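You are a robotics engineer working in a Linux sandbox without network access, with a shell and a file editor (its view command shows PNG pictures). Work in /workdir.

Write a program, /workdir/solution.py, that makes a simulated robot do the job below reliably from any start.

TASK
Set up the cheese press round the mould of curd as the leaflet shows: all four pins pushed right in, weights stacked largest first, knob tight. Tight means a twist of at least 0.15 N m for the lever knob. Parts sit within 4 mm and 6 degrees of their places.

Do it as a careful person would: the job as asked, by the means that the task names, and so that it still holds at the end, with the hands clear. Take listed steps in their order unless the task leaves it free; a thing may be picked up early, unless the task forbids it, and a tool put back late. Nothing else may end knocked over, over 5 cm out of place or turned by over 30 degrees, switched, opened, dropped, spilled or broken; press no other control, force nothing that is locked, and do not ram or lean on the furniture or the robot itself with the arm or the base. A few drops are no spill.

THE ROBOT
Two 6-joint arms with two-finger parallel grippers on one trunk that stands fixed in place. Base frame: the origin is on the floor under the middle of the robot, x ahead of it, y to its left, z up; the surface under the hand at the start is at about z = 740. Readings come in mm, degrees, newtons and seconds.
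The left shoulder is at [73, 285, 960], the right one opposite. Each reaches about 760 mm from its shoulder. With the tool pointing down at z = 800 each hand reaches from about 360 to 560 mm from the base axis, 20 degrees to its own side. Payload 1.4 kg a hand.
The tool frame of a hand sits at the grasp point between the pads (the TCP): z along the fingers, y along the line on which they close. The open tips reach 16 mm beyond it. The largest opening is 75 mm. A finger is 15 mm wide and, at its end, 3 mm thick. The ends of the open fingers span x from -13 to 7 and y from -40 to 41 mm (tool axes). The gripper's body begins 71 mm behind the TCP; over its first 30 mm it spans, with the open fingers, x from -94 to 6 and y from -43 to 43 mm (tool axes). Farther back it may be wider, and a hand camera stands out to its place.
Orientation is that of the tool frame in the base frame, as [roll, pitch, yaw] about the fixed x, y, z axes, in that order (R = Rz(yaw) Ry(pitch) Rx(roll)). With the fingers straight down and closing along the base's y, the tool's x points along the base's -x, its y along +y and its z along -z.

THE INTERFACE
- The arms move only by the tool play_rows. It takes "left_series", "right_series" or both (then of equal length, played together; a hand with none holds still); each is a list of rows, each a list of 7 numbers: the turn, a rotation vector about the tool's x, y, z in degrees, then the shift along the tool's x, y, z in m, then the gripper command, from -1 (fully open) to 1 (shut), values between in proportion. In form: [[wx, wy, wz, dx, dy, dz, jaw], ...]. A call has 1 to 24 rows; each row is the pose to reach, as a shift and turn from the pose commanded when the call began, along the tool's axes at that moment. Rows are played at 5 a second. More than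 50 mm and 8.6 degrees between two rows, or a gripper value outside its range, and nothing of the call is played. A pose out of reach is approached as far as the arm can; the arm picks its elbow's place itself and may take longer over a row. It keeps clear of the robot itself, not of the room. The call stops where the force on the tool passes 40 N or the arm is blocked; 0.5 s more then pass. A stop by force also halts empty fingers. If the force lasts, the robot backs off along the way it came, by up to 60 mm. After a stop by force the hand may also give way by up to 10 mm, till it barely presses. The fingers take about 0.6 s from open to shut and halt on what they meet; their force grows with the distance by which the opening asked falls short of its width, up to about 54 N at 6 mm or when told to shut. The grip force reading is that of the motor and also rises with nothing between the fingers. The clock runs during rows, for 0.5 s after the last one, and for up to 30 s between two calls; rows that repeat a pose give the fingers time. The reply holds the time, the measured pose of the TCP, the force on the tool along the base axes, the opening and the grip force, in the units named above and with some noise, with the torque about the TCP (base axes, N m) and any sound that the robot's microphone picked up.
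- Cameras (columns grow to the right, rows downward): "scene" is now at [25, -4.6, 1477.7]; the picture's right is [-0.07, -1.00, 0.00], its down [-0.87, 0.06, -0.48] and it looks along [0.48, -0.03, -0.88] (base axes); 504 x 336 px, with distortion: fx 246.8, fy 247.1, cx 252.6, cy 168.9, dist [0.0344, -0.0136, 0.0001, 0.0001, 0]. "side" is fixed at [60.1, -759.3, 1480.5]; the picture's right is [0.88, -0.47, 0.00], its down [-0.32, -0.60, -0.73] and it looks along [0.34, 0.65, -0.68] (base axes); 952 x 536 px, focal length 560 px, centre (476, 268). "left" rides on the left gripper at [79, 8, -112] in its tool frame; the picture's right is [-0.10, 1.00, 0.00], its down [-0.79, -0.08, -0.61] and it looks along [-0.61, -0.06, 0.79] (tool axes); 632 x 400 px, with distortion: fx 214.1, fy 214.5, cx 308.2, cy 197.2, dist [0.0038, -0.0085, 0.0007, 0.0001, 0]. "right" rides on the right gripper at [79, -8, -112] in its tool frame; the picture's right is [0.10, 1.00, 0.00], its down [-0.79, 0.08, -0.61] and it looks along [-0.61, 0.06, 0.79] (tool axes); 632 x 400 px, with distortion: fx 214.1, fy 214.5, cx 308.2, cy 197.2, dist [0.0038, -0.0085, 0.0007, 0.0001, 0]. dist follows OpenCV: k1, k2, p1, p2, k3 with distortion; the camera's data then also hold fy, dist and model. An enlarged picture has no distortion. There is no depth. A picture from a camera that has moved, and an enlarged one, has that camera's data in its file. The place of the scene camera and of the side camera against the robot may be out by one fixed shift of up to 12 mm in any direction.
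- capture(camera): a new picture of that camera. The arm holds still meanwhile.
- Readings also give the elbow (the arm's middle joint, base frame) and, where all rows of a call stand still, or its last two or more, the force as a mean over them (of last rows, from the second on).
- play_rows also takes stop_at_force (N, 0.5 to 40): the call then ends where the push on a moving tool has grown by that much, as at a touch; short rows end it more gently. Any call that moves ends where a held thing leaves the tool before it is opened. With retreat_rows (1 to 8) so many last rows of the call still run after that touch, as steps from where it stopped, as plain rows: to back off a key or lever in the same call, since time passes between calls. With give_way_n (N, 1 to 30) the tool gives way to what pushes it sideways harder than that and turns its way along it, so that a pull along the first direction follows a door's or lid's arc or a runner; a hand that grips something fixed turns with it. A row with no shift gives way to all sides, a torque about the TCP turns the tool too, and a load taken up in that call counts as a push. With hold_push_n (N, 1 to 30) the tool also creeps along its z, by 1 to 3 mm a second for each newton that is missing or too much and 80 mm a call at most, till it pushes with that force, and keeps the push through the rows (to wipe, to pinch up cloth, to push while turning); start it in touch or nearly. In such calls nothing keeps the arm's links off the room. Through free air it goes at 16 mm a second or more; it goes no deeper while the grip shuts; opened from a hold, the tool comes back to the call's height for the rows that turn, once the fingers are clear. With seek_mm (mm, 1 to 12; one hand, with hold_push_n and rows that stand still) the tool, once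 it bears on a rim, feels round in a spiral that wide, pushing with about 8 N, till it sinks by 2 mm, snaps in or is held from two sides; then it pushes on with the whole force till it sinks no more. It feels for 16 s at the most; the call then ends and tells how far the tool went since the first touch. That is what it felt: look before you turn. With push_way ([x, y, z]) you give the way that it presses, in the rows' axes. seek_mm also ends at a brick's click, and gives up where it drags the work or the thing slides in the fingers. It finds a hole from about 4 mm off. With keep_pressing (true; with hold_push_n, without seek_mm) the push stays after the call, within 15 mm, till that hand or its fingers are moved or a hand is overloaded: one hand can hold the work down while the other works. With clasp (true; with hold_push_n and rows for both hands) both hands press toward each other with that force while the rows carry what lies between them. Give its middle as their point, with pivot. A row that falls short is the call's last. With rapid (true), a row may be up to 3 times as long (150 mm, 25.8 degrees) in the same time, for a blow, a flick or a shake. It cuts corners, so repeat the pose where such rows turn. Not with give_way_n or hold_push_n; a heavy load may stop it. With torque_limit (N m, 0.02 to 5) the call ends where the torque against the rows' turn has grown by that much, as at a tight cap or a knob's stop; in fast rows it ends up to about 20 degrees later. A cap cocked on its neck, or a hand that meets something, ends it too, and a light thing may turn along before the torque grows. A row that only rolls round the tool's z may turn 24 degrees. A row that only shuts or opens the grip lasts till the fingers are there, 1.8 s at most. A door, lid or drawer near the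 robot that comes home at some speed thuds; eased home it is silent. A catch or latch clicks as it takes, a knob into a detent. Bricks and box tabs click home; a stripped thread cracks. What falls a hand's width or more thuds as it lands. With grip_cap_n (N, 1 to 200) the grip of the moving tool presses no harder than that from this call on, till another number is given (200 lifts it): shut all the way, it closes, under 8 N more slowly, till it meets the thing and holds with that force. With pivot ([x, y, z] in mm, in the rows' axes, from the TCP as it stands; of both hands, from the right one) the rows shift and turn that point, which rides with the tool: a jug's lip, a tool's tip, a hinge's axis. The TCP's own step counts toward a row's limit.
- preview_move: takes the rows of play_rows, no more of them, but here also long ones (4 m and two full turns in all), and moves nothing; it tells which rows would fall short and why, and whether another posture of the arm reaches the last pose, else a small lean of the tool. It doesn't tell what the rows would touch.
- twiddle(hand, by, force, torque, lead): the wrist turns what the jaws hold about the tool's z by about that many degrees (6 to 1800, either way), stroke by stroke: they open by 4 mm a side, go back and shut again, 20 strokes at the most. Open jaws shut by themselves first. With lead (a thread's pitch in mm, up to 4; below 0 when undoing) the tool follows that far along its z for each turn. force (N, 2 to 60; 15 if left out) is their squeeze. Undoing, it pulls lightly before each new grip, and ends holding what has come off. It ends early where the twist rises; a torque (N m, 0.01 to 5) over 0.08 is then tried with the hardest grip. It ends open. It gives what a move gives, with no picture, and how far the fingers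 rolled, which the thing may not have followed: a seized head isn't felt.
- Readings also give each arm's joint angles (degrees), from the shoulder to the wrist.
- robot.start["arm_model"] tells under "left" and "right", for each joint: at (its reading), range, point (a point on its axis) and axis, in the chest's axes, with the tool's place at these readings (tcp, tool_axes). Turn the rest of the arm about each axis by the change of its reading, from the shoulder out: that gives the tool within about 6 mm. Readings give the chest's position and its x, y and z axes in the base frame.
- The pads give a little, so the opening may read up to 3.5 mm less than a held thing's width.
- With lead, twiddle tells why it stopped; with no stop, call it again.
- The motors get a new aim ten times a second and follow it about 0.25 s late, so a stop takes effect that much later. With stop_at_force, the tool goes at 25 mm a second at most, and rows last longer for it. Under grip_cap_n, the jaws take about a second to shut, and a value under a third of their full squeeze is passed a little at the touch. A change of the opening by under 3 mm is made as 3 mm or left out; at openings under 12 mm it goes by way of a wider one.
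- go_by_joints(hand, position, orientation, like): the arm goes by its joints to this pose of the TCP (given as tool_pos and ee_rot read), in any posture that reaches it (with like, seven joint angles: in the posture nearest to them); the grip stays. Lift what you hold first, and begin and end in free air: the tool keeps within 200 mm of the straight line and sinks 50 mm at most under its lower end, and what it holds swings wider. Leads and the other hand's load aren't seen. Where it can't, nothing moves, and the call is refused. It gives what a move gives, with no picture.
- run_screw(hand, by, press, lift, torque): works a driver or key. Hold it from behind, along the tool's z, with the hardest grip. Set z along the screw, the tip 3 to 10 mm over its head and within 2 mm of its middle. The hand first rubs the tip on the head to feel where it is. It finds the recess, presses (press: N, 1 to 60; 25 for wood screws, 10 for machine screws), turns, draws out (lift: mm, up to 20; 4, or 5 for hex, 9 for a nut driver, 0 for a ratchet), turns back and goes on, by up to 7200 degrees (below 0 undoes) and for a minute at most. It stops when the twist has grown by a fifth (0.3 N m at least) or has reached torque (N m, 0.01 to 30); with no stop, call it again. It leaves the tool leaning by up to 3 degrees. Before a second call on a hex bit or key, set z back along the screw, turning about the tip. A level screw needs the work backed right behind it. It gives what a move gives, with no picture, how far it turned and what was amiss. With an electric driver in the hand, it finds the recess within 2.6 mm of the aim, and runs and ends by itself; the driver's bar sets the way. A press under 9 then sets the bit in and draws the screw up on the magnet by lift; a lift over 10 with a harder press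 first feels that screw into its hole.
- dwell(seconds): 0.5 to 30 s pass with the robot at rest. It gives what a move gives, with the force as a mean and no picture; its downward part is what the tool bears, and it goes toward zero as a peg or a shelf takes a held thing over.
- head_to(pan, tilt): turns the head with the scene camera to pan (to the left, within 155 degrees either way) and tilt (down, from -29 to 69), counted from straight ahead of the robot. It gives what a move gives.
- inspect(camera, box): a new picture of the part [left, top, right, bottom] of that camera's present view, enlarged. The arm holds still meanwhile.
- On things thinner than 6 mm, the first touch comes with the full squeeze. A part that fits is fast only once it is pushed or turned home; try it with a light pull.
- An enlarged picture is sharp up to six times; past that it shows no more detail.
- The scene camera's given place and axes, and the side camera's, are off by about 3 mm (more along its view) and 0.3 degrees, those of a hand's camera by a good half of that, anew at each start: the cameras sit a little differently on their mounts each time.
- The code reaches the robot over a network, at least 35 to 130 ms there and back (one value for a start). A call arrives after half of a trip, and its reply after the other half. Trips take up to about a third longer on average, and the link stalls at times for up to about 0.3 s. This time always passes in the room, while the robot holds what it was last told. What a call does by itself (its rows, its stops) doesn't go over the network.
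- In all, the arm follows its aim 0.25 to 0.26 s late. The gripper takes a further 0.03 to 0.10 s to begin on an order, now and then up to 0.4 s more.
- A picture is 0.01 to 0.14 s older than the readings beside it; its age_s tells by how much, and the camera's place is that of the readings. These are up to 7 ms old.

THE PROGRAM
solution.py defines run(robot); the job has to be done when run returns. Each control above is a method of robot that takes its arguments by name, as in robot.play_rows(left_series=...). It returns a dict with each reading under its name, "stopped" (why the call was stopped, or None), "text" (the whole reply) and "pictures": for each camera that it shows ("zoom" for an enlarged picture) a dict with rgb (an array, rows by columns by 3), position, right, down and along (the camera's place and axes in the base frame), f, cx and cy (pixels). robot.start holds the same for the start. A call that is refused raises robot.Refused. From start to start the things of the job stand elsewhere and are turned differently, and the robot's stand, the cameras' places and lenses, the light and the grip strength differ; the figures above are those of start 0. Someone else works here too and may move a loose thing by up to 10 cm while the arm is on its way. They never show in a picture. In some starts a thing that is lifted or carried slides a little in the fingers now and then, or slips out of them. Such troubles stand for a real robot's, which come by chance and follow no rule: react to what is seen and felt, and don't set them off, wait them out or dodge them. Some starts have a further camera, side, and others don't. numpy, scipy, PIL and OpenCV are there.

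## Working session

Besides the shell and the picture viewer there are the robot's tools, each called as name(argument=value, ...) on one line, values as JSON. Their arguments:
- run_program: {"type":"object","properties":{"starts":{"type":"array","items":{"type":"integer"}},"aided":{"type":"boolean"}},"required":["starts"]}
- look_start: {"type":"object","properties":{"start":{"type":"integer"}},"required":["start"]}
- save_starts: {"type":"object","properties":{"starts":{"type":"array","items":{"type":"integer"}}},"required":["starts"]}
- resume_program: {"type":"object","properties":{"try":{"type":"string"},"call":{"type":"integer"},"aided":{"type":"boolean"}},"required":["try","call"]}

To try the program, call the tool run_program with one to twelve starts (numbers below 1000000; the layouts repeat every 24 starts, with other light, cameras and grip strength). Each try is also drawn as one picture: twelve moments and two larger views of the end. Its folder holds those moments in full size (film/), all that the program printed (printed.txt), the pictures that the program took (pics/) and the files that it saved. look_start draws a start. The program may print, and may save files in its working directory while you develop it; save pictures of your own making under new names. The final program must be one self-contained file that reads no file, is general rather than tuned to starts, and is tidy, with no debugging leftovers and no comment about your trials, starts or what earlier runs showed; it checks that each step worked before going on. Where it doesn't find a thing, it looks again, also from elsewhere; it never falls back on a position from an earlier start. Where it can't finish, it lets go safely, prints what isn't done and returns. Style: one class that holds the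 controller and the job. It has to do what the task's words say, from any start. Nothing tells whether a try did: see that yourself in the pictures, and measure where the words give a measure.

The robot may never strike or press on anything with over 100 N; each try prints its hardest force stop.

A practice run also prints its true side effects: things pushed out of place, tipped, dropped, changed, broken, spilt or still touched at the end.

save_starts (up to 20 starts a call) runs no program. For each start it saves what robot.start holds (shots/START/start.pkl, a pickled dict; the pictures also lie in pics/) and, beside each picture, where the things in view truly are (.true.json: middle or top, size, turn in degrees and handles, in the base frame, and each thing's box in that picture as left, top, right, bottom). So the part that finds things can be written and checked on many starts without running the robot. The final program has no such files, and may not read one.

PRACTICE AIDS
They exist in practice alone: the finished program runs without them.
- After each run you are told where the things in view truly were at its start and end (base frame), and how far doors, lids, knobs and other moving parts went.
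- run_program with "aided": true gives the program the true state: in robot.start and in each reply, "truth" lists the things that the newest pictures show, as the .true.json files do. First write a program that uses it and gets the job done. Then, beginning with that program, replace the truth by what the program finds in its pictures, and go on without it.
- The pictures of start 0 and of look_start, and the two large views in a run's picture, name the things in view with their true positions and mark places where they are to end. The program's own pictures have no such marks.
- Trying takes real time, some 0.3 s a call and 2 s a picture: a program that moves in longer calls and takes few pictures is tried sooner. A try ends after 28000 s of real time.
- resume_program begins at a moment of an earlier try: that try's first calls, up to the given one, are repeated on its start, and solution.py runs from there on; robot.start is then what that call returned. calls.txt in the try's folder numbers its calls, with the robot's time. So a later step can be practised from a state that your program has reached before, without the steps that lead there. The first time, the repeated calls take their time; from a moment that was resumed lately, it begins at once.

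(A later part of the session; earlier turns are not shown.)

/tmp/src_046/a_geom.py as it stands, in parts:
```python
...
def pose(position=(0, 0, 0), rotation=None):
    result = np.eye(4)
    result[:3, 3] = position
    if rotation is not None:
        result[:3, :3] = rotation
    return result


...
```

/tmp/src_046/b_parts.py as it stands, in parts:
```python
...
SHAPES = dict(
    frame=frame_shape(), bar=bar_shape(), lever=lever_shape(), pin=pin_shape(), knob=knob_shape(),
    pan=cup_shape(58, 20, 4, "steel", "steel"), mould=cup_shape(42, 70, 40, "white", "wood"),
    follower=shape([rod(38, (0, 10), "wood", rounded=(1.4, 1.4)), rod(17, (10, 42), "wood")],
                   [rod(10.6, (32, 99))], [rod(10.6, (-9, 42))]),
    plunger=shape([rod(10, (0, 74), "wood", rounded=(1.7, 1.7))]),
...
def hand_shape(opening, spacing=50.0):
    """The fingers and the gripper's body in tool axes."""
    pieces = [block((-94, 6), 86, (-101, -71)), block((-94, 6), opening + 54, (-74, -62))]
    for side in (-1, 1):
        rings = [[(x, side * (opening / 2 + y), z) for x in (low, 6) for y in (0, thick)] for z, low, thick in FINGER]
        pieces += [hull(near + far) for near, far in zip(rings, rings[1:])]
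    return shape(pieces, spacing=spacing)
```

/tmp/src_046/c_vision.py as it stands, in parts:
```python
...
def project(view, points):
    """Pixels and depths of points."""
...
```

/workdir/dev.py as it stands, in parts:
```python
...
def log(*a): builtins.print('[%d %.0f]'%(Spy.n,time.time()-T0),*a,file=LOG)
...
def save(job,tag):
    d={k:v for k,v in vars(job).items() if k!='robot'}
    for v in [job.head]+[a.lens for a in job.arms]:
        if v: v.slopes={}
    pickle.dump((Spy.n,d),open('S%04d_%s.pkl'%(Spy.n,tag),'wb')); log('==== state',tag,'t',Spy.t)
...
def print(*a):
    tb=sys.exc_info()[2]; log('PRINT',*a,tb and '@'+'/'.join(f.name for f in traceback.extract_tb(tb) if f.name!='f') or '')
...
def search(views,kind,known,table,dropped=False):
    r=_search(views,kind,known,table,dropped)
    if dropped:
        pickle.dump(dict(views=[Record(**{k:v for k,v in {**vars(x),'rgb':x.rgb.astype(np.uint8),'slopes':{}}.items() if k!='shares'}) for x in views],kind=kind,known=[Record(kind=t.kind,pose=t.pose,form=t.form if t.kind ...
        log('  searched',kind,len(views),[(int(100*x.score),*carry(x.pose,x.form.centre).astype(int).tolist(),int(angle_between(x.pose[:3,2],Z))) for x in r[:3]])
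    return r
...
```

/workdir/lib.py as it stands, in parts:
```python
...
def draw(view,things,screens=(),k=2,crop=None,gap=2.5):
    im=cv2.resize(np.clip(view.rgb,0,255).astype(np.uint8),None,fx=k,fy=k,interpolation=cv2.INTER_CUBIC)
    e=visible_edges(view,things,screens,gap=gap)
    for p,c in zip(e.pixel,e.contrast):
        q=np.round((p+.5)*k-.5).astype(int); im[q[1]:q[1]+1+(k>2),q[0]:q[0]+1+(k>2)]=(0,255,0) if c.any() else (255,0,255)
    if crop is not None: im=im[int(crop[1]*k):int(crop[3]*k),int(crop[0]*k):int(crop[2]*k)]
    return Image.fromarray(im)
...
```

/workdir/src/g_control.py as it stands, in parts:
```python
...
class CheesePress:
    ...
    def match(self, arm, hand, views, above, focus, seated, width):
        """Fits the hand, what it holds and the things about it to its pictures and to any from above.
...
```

View /workdir/v/a.png

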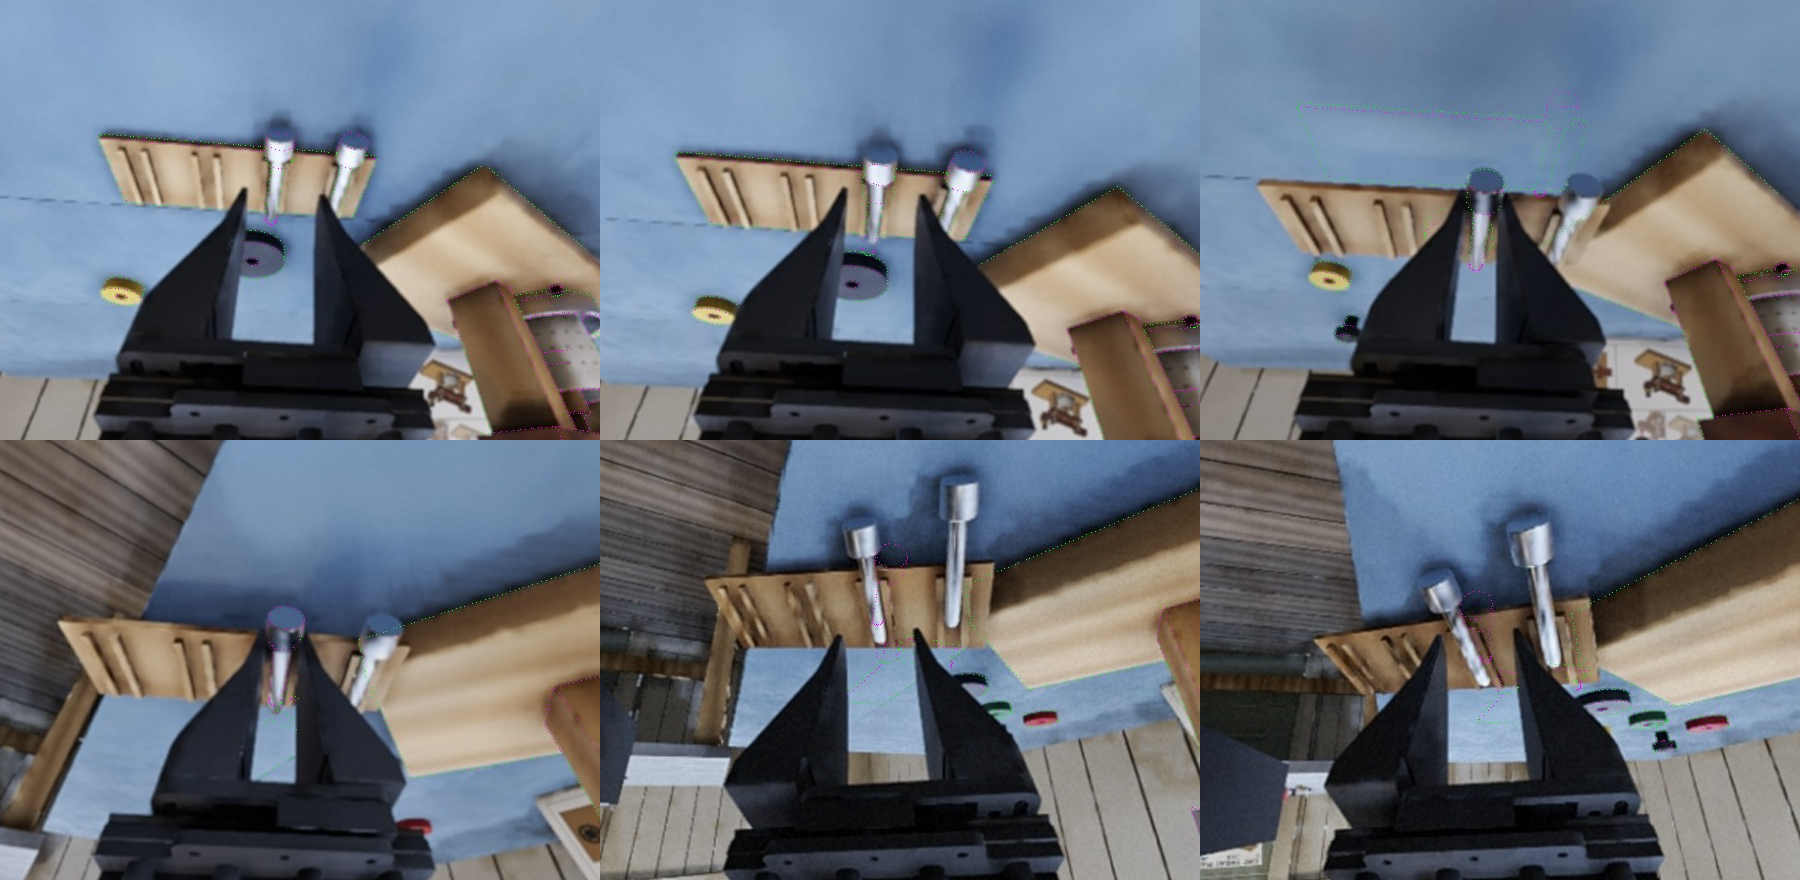

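```bash
cd /workdir; cat src/c_vision.py; cat > t60.py <<'E'
from lib import *
def load(f):
    L=pickle.load(open(f,'rb'))
    for v in L['views']: v.rgb=v.rgb.astype(np.float32); v.slopes={}
    for t in L['things']+L['before'][2]: t.form=SHAPES[t.kind]
    L['H']=Record(kind='hand',form=hand_shape(L['opening']),pose=L['hand'])
    return L
if __name__=='__main__':
    ims=[]
    L0=load('runs/048_start148/L0286.pkl'); p0=[t for t in L0['before'][2] if t.name=='pin2'][0]
    for n in (286,288):
        L=load('runs/048_start148/L%04d.pkl'%n); v=L['views'][0]; p=[t for t in L['things'] if t.name=='pin2'][0]
        c=project(v,p.pose[:3,3][None])[0][0]; crop=(c[0]-45,c[1]-45,c[0]+75,c[1]+40)
        ims.append(draw(v,L['things'],[L['H']],7,crop))
        p.pose=p0.pose; ims.append(draw(v,L['things'],[L['H']],7,crop))
    W=Image.new('RGB',(1680,1190))
    for k,i in enumerate(ims): W.paste(i,(k%2*840,k//2*595))
    W.save('v/a.png')
E
python t60.py
```

```text
# --------------------------------------------------------------------------------------------- vision

FEATURES = np.array([[0.25, 0.25, 0.25], [0.7, 0.0, -0.7], [-0.5, 1.0, -0.5]])


def contrast_table():
    """For each pair of colours, the way in which the features must change from one to the other, if known."""
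    values = np.array(list(COLOURS.values()), float)
    change = values[None] - values[:, None]
    dark = np.arange(len(values)) == COLOUR["black"]
    change[..., 0] *= np.where(dark[None] | dark[:, None], 1.0, 0.15)
    shiny, woods = COLOUR["shiny"], [COLOUR["wood"], COLOUR["brown"]]
    change[woods, shiny, 0], change[shiny, woods, 0] = 0.7, -0.7
    return np.where(np.linalg.norm(change, axis=-1, keepdims=True) > 0.3, unit(change), 0.0)


CONTRAST = contrast_table()


def make_view(picture):
    rgb = picture["rgb"].astype(np.float32)
    axes = Rotation.from_matrix(np.c_[picture["right"], picture["down"], picture["along"]]).as_matrix()
    return Record(pose=pose(picture["position"], axes), rgb=rgb, size=np.array(rgb.shape[1::-1]), slopes={},
                  focal=np.array([picture["f"], picture.get("fy", picture["f"])]),
                  middle=np.array([picture["cx"], picture["cy"]]) - 0.5, bend=picture.get("dist", np.zeros(5)))


def project(view, points):
    """Pixels and depths of points."""
    local = carry(inverse(view.pose), points)
    flat = np.clip(local[..., :2] / np.maximum(local[..., 2:], 1.0), -2, 2)
    square = np.minimum((flat ** 2).sum(-1, keepdims=True), 3.4)
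    flat = flat * (1 + view.bend[0] * square + view.bend[1] * square ** 2) \
        + 2 * flat * (flat @ view.bend[[3, 2]])[..., None] + square * view.bend[[3, 2]]
    return flat * view.focal + view.middle, local[..., 2]


def zoom_box(view, points, least):
    """The part of a view that shows the points, no smaller than a share of it."""
    pixels = project(view, points)[0]
    low, high = pixels.min(0), pixels.max(0)
    half = view.size / 2 * np.clip(((high - low + 16) / view.size).max(), least, 1)
    middle = np.clip((low + high) / 2, half, view.size - half)
    return [int(value) for value in np.r_[middle - half, middle + half]]


def slopes(view, blur):
    """The picture's slopes along its columns and rows, in features and relative to its brightness."""
    if blur not in view.slopes:
        smooth = cv2.GaussianBlur(view.rgb, (0, 0), blur)
        level = cv2.GaussianBlur(view.rgb.mean(2), (0, 0), 2.5 * blur)[..., None] + 25
        features = smooth @ FEATURES.T.astype(np.float32)
        view.slopes[blur] = [cv2.Sobel(features, cv2.CV_32F, *way) * (blur + 0.5) * 0.3 / level
                             for way in ((1, 0), (0, 1))]
    return view.slopes[blur]


def response(view, edges, pixels, blur):
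    """How strongly the picture shows each edge at each of its pixels (edges by trials by 2)."""
    grid = pixels.astype(np.float32)
    across, down = [cv2.remap(image, grid, None, cv2.INTER_LINEAR) for image in slopes(view, blur)]
    change = across * edges.normal[:, None, :1] + down * edges.normal[:, None, 1:]
    along = down * edges.normal[:, None, :1] - across * edges.normal[:, None, 1:]
    known = edges.contrast.any(1)[:, None]
    strength = np.where(known, (change * edges.contrast[:, None]).sum(2), 0.7 * np.linalg.norm(change, axis=2))
    return np.maximum(strength - 0.5 * np.linalg.norm(along, axis=2), 0)


def visible_edges(view, things, screens, gap=3.0):
    """Points on the things' edges that the view should show, about gap pixels apart."""
    eye, rows = view.pose[:3, 3], []
    for index, thing in enumerate(things):
        sharp, own, tangents = outline(thing.form, carry(inverse(thing.pose), eye))
        points, ways = carry(thing.pose, sharp), tangents @ thing.pose[:3, :3].T
        pixels, depth = project(view, points)
        length = np.linalg.norm(project(view, points + ways * thing.form.spacing)[0] - pixels, axis=1)
        keep = (depth > 20) & (pixels > 3).all(1) & (pixels < view.size - 4).all(1)
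        keep &= (np.arange(len(own)) * 0.618 % 1 < length / gap) & (length * depth > 0.2 * view.focal[0])
        rows.append(np.c_[own, tangents, points, ways, depth, np.full(len(own), index)][keep])
    rows = np.vstack(rows)
    sight = rows[:, 6:9] - eye
    span = np.linalg.norm(sight, axis=1)
    aside = unit(np.cross(sight, rows[:, 9:12])) * (1.2 * rows[:, 12:13] / view.focal[0])
    reach, colour = cast([*things, *screens], eye, unit(np.vstack([sight, sight - aside, sight + aside])))
    reach, colour = reach.reshape(3, -1), colour.reshape(3, -1)
    keep = (reach[0] > span - 1.5 - 2.5 * np.sqrt(np.linalg.norm(aside, axis=1))) & (reach.min(0) > span - 15)
    edges = Record(own=rows[keep, :3], tangent=rows[keep, 3:6], owner=rows[keep, 13].astype(int),
                   contrast=CONTRAST[colour[1, keep], colour[2, keep]])
    place_edges(view, things, edges)
    return edges


def place_edges(view, things, edges):
    poses = np.array([thing.pose for thing in things])[edges.owner]
    edges.point = np.einsum("nij,nj->ni", poses[:, :3, :3], edges.own) + poses[:, :3, 3]
    ways = np.einsum("nij,nj->ni", poses[:, :3, :3], edges.tangent)
    edges.pixel, edges.depth = project(view, edges.point)
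    along = unit(project(view, edges.point + 0.3 * ways)[0] - edges.pixel)
    edges.normal = np.c_[-along[:, 1], along[:, 0]]


def freedom(members, centre, turns, shifts, axes=np.eye(3)):
    """Lets things or views move together; turns and shifts say how far that is likely, about or along each axis."""
    spread = np.diag(np.r_[np.broadcast_to(turns, 3), np.broadcast_to(shifts, 3)].astype(float))
    return Record(members=members, centre=np.array(centre, float),
                  modes=np.kron(np.eye(2), axes) @ spread[:, spread.any(0)])


def pixel_rates(view, things, edges, freedoms):
    """How the edges' pixels move with each mode of each freedom (edges by 2 by modes)."""
    local = carry(inverse(view.pose), edges.point)
    lens = np.zeros((len(local), 2, 3))
    lens[:, 0, 0], lens[:, 1, 1], lens[:, :, 2] = 1, 1, -local[:, :2] / local[:, 2:]
    lens = lens * (view.focal / local[:, 2:])[..., None] @ view.pose[:3, :3].T
    blocks = []
    for free in freedoms:
        moves = np.array([any(item is member for member in free.members) for item in [*things, view]], float)
        arm = (edges.point - free.centre)[:, None]
        motion = np.cross(np.radians(free.modes[:3].T)[None], arm) + free.modes[3:].T
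        blocks.append(lens @ motion.transpose(0, 2, 1) * (moves[edges.owner] - moves[-1])[:, None, None])
    return np.concatenate(blocks, axis=2)


def apply_step(freedoms, step):
    for free in freedoms:
        twist, step = free.modes @ step[:free.modes.shape[1]], step[free.modes.shape[1]:]
        motion = shifted(about(free.centre, twist[:3]), twist[3:])
        for member in free.members:
            member.pose = motion @ member.pose


def rough_step(view, things, screens, freedoms):
    """The move within the freedoms that lays the edges best on the picture, by ever narrower random trials."""
    edges = visible_edges(view, things, screens, gap=6.0)
    size = sum(free.modes.shape[1] for free in freedoms)
    keep = pixel_rates(view, things, edges, freedoms).any((1, 2))
    if keep.sum() < 8:
        return np.zeros(size)
    keep &= np.arange(len(keep)) * 0.382 % 1 < 260 / keep.sum()
    edges = Record(**{name: values[keep] for name, values in vars(edges).items()})
    rates = pixel_rates(view, things, edges, freedoms).astype(np.float32)
    power, ways = np.linalg.eigh(np.einsum("nai,naj->ij", rates, rates) / len(rates))
    rng, trials = np.random.default_rng(0), np.zeros((1, size))
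    for blur, count, reach in ((3.0, 1500, np.inf), (3.0, 500, 4.0), (1.5, 500, 2.5), (1.5, 400, 1.2)):
        spread = ways * np.minimum(reach / np.sqrt(np.maximum(power, 1e-9)), 1.2 if reach == np.inf else 0.5)
        fresh = trials[rng.integers(len(trials), size=count)] + rng.normal(size=(count, size)) @ spread.T
        trials = np.vstack([trials, fresh])
        strength = response(view, edges, edges.pixel[:, None] + (rates @ trials.T).transpose(0, 2, 1), blur)
        score = (strength / (strength + 0.1)).mean(0) - 0.002 * (trials ** 2).sum(1)
        trials = trials[np.argsort(-score)[:12]]
    return trials[0]


def edge_peaks(view, edges, width):
    """The four likeliest places of each edge along its normal, with their weights."""
    offsets = np.arange(-width, width + 0.1, 0.5)
    strength = response(view, edges, edges.pixel[:, None] + offsets[:, None] * edges.normal[:, None], 0.7)
    before, here, after = strength[:, :-2], strength[:, 1:-1], strength[:, 2:]
    weight = np.where((here > before) & (here >= after) & (here > 0.02), here ** 2 / (here ** 2 + 0.005), 0)
    place = offsets[1:-1] + 0.25 * (after - before) / np.maximum(2 * here - before - after, 1e-6)
    best = np.argsort(-weight, axis=1)[:, :4]
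    return np.take_along_axis(place, best, 1), np.take_along_axis(weight, best, 1)


def fit(views, things, freedoms, screens=(), rough=0, widths=(8, 4, 2.5)):
    """Moves things and views within their freedoms till the edges lie on the pictures.

    The first few freedoms, as many as rough says, are searched widely one by one before all are refined together.
    Gives each thing the number of its edge points in view and the share of them that the pictures bear out,
    and returns the covariance of the modes.
    """
    size = sum(free.modes.shape[1] for free in freedoms)
    total, firmness = np.zeros(size), np.eye(size)
    for free, first in zip(freedoms[:rough], np.cumsum([0] + [free.modes.shape[1] for free in freedoms])):
        step = rough_step(views[0], things, screens, [free])
        apply_step([free], step)
        total[first:first + len(step)] = step
    for width in widths:
        seen = [(view, visible_edges(view, things, screens)) for view in views]
        seen = [(view, edges) for view, edges in seen if len(edges.owner)]
        if not seen:
            for thing in things:
                thing.seen, thing.support = 0, 0.0
            return firmness
        rates = np.vstack([np.einsum("na,nai->ni", edges.normal, pixel_rates(view, things, edges, freedoms))
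                           for view, edges in seen])
        place, weight = map(np.vstack, zip(*[edge_peaks(view, edges, width) for view, edges in seen]))
        step = np.zeros(size)
        for spread in np.geomspace(width / 2, max(width / 6, 0.6), 10):
            miss = place - (rates @ step)[:, None]
            share = weight * np.exp(-0.5 * (miss / spread) ** 2)
            share /= (share.sum(1, keepdims=True) + 0.15) * 4 * spread ** 2
            firmness = rates.T @ (rates * share.sum(1, keepdims=True)) + np.eye(size)
            step += np.linalg.solve(firmness, rates.T @ (share * miss).sum(1) - total - step)
        apply_step(freedoms, step)
        total += step
    owner = np.concatenate([edges.owner for _, edges in seen])
    borne = (weight * (np.abs(place - (rates @ step)[:, None]) < 1.0)).max(1)
    for index, thing in enumerate(things):
        thing.seen = int((owner == index).sum())
        thing.support = borne[owner == index].sum() / max(thing.seen, 1)
    return np.linalg.inv(firmness)
```

View /workdir/v/a.png

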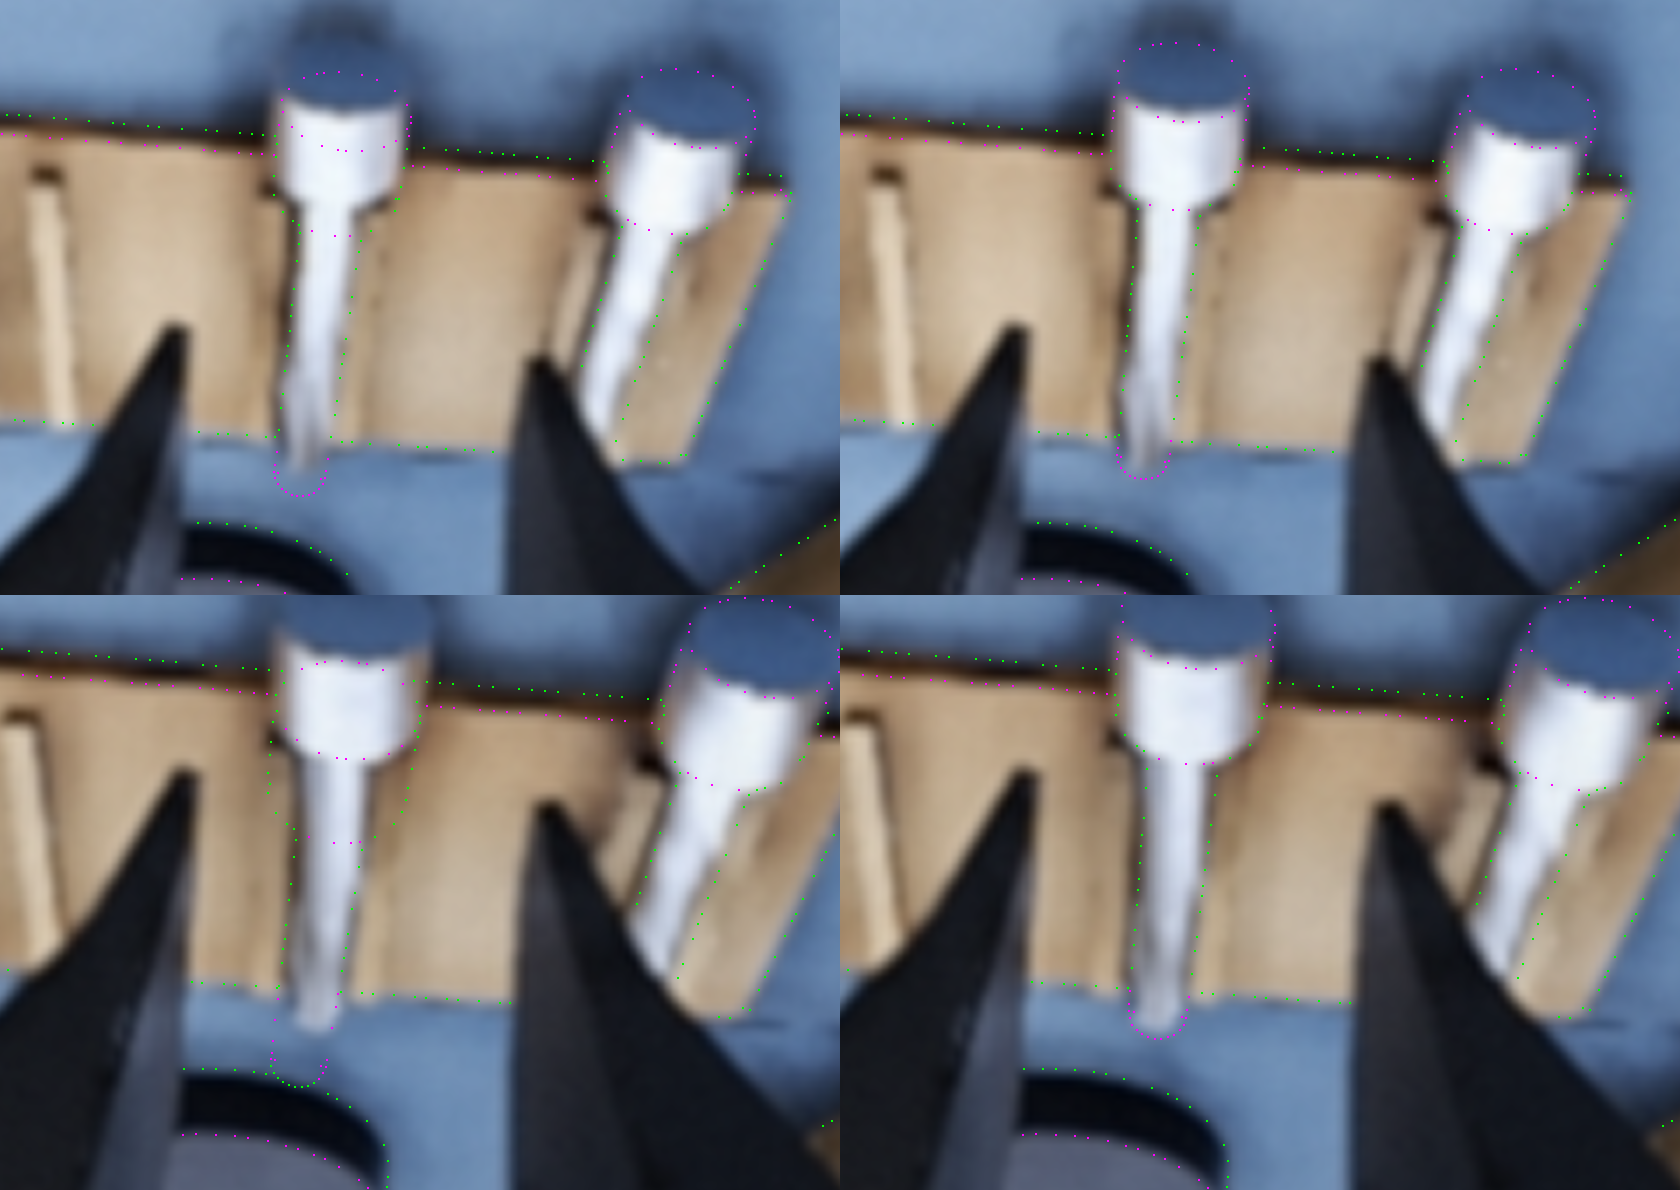

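```bash
cd /workdir; cat > t61.py <<'E'
from t60 import *
import re
cases=[]
for d in sorted(glob.glob('runs/04[368]_*')):
    lines=open(d+'/log.txt').read().split('\n'); cur=[]
    for i,l in enumerate(lines):
        m=re.match(r'\[(\d+) \d+\] look (\w).*focus \[(.*?)\] \[(.*?)\].* (pin\d):(\d+)/([\d.]+)',l)
        if m and 'TRUE' not in l and 'held' not in l: cur.append((int(m[1]),m[5],float(m[7]),np.array(m[3].split(),float)))
        elif 'gripped pin' in l:
            h=re.search(r'held \[(.*?)\]',lines[i+1]) or re.search(r'held \[(.*?)\]',lines[i+2])
            if h and cur: cases.append((d,cur,np.array(h[1].split(),float),l.split()[4]))
            cur=[]
        elif 'travel' in l or 'FIND' in l: cur=[]
pickle.dump(cases,open('/tmp/pins.pkl','wb'))
al=[]
for d,cur,h,side in cases:
    L=pickle.load(open(d+'/L%04d.pkl'%cur[0][0],'rb')); p=[t for t in L['before'][2] if t.name==cur[0][1]][0]
    racked=p.pose[2,3]>748; a=[float(c[3]@p.pose[:3,0]) for c in cur]
    al.append((racked,sum(a),h[0],cur[0][2],cur[-1][2]))
    if abs(sum(a))>3.5 or abs(h[0])>3: print(d[5:],cur[0][0],cur[0][1],'racked' if racked else 'table',np.round(a,1),[c[2] for c in cur],h)
al=np.array(al)
for r in (1,0): x=al[al[:,0]==r]; print(r,len(x),x.mean(0),x.std(0),x.min(0))
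E
python t61.py
```

```text
043_start120 263 pin2 table [-2.3 -1.8] [0.32, 0.35] [-5.8 -1.   2.3]
043_start121 173 pin0 table [-3.4 -1.1] [0.47, 0.59] [-0.2 -0.6 -0. ]
043_start121 216 pin1 table [-0.6  0.1] [0.47, 0.49] [-3.3 -0.3  2.8]
043_start121 365 pin2 table [-4.2 -1.9] [0.65, 0.59] [ 0.5 -0.   0.5]
043_start122 180 pin0 table [-6.3 -1.4] [0.56, 0.62] [-0.1 -0.6  0.1]
043_start123 381 pin2 table [-3.7  0.1] [0.48, 0.5] [0.6 0.1 0.4]
043_start126 193 pin0 table [-2.5 -2.7] [0.54, 0.48] [-1.1  0.5  4. ]
043_start126 381 pin3 table [-2.  -2.1] [0.38, 0.43] [-0.2  0.1  0.2]
043_start127 136 pin0 racked [-5.  -4.2 -0.6] [0.42, 0.42, 0.46] [-1.2 -0.  -0.7]
043_start127 154 pin0 table [-2.6 -0.3] [0.4, 0.34] [-3.3 -1.5  5.3]
043_start127 200 pin1 table [-3.7 -0.2] [0.49, 0.4] [ 0.  -0.9 -0.1]
043_start127 339 pin2 table [-0.2 -0.1] [0.41, 0.4] [-3.1 -1.7  5.6]
046_start132 190 pin1 racked [-0.8 -9.2] [0.6, 0.37] [0.3 0.  0.2]
046_start132 206 pin1 table [-4.3 -0.1] [0.37, 0.44] [-0.8 -0.5 -0.3]
046_start132 320 pin2 table [-2.4 -1.6] [0.42, 0.42] [-0.7 -0.  -0.4]
046_start132 351 pin3 racked [7.3 2.9] [0.28, 0.45] [0.1 0.5 0. ]
046_start132 373 pin3 table [ 0.4 -7.5] [0.41, 0.39] [-0.4 -0.6 -0. ]
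046_start133 158 pin0 table [-4.  -1.7] [0.45, 0.59] [-0.4 -0.1  0. ]
046_start133 321 pin2 table [-4.1  0.1] [0.54, 0.7] [ 0.3 -0.2  0.3]
046_start133 365 pin3 table [-3.8 -0.5] [0.41, 0.41] [-0.7  1.5 -0.3]
046_start136 182 pin0 table [-3.7 -1.4] [0.53, 0.62] [0.7 0.1 0.6]
046_start138 332 pin2 table [-5.3 -0.1] [0.47, 0.55] [-0.4 -0.9 -0. ]
048_start144 175 pin0 table [-5.   0.4] [0.48, 0.49] [-0.4  1.7 -0.1]
048_start145 174 pin0 table [-3.2 -2. ] [0.63, 0.52] [ 0.2 -0.2  0.2]
048_start145 339 pin2 table [-1.9 -2.9] [0.52, 0.57] [-3.2 -1.   4. ]
048_start146 247 pin0 racked [-0.3 -0.1] [0.58, 0.64] [-4.1 -0.1  0.4]
048_start146 333 pin1 table [-3.8  0.2] [0.39, 0.42] [ 0.8 -0.8  0.9]
048_start146 414 pin2 racked [8.1 0.2] [0.61, 0.61] [-0.7  0.3 -0.1]
048_start147 207 pin1 table [-2.2 -1. ] [0.48, 0.55] [-3.7  1.5  3.8]
048_start147 291 pin2 racked [-0.8 -2.7] [0.58, 0.47] [ 0.2  0.7 -0.1]
048_start148 156 pin0 table [-3.4 -0.4] [0.45, 0.64] [-0.5 -0.4  0. ]
048_start148 286 pin2 racked [4.1 8.1] [0.3, 0.39] [9.4 0.3 1.9]
048_start149 156 pin0 table [-5.3  0.1] [0.49, 0.44] [ 0.  -0.2  0.3]
048_start149 278 pin2 racked [-0.8 -0.3] [0.46, 0.42] [-3.6  0.   2.3]
048_start150 174 pin0 table [-1.8 -4. ] [0.58, 0.66] [ 0.1 -0.3  0.2]
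048_start150 337 pin2 table [-1.4 -0.1] [0.51, 0.38] [-7.9 -0.8 -5. ]
048_start150 388 pin3 table [-3.  -3.5] [0.54, 0.32] [-0.8 -0.3 -0.5]
048_start151 179 pin0 table [-3.9  0.3] [0.45, 0.37] [ 0.1 -0.2  0.1]
048_start153 161 pin0 table [-2.8 -1. ] [0.38, 0.49] [-0.3 -0.4 -0. ]
048_start153 206 pin1 table [-2.6 -0.3] [0.52, 0.56] [-3.6 -2.   0.9]
048_start153 289 pin2 racked [-0.2 -4.6] [0.43, 0.37] [-6.5 -0.8  1.9]
048_start153 306 pin2 table [-3.7 -1. ] [0.39, 0.4] [-0.3 -0.3 -0. ]
048_start154 351 pin3 table [-1.9 -0.2] [0.43, 0.52] [-3.5  0.3 -1. ]
048_start164 224 pin1 racked [-0.5 -0.5] [0.49, 0.45] [-3.1 -0.4  2.5]
048_start164 239 pin1 table [-4.4 -1.8] [0.36, 0.4] [-4.2 -0.2  1.9]
1 135 [ 1.   -0.56 -0.24  0.47  0.49] [0.   2.19 1.25 0.07 0.08] [  1.   -10.01  -6.5    0.28   0.29]
0 117 [ 0.   -2.3  -0.51  0.47  0.49] [0.   2.01 1.33 0.08 0.09] [ 0.   -7.73 -7.9   0.29  0.31]
```

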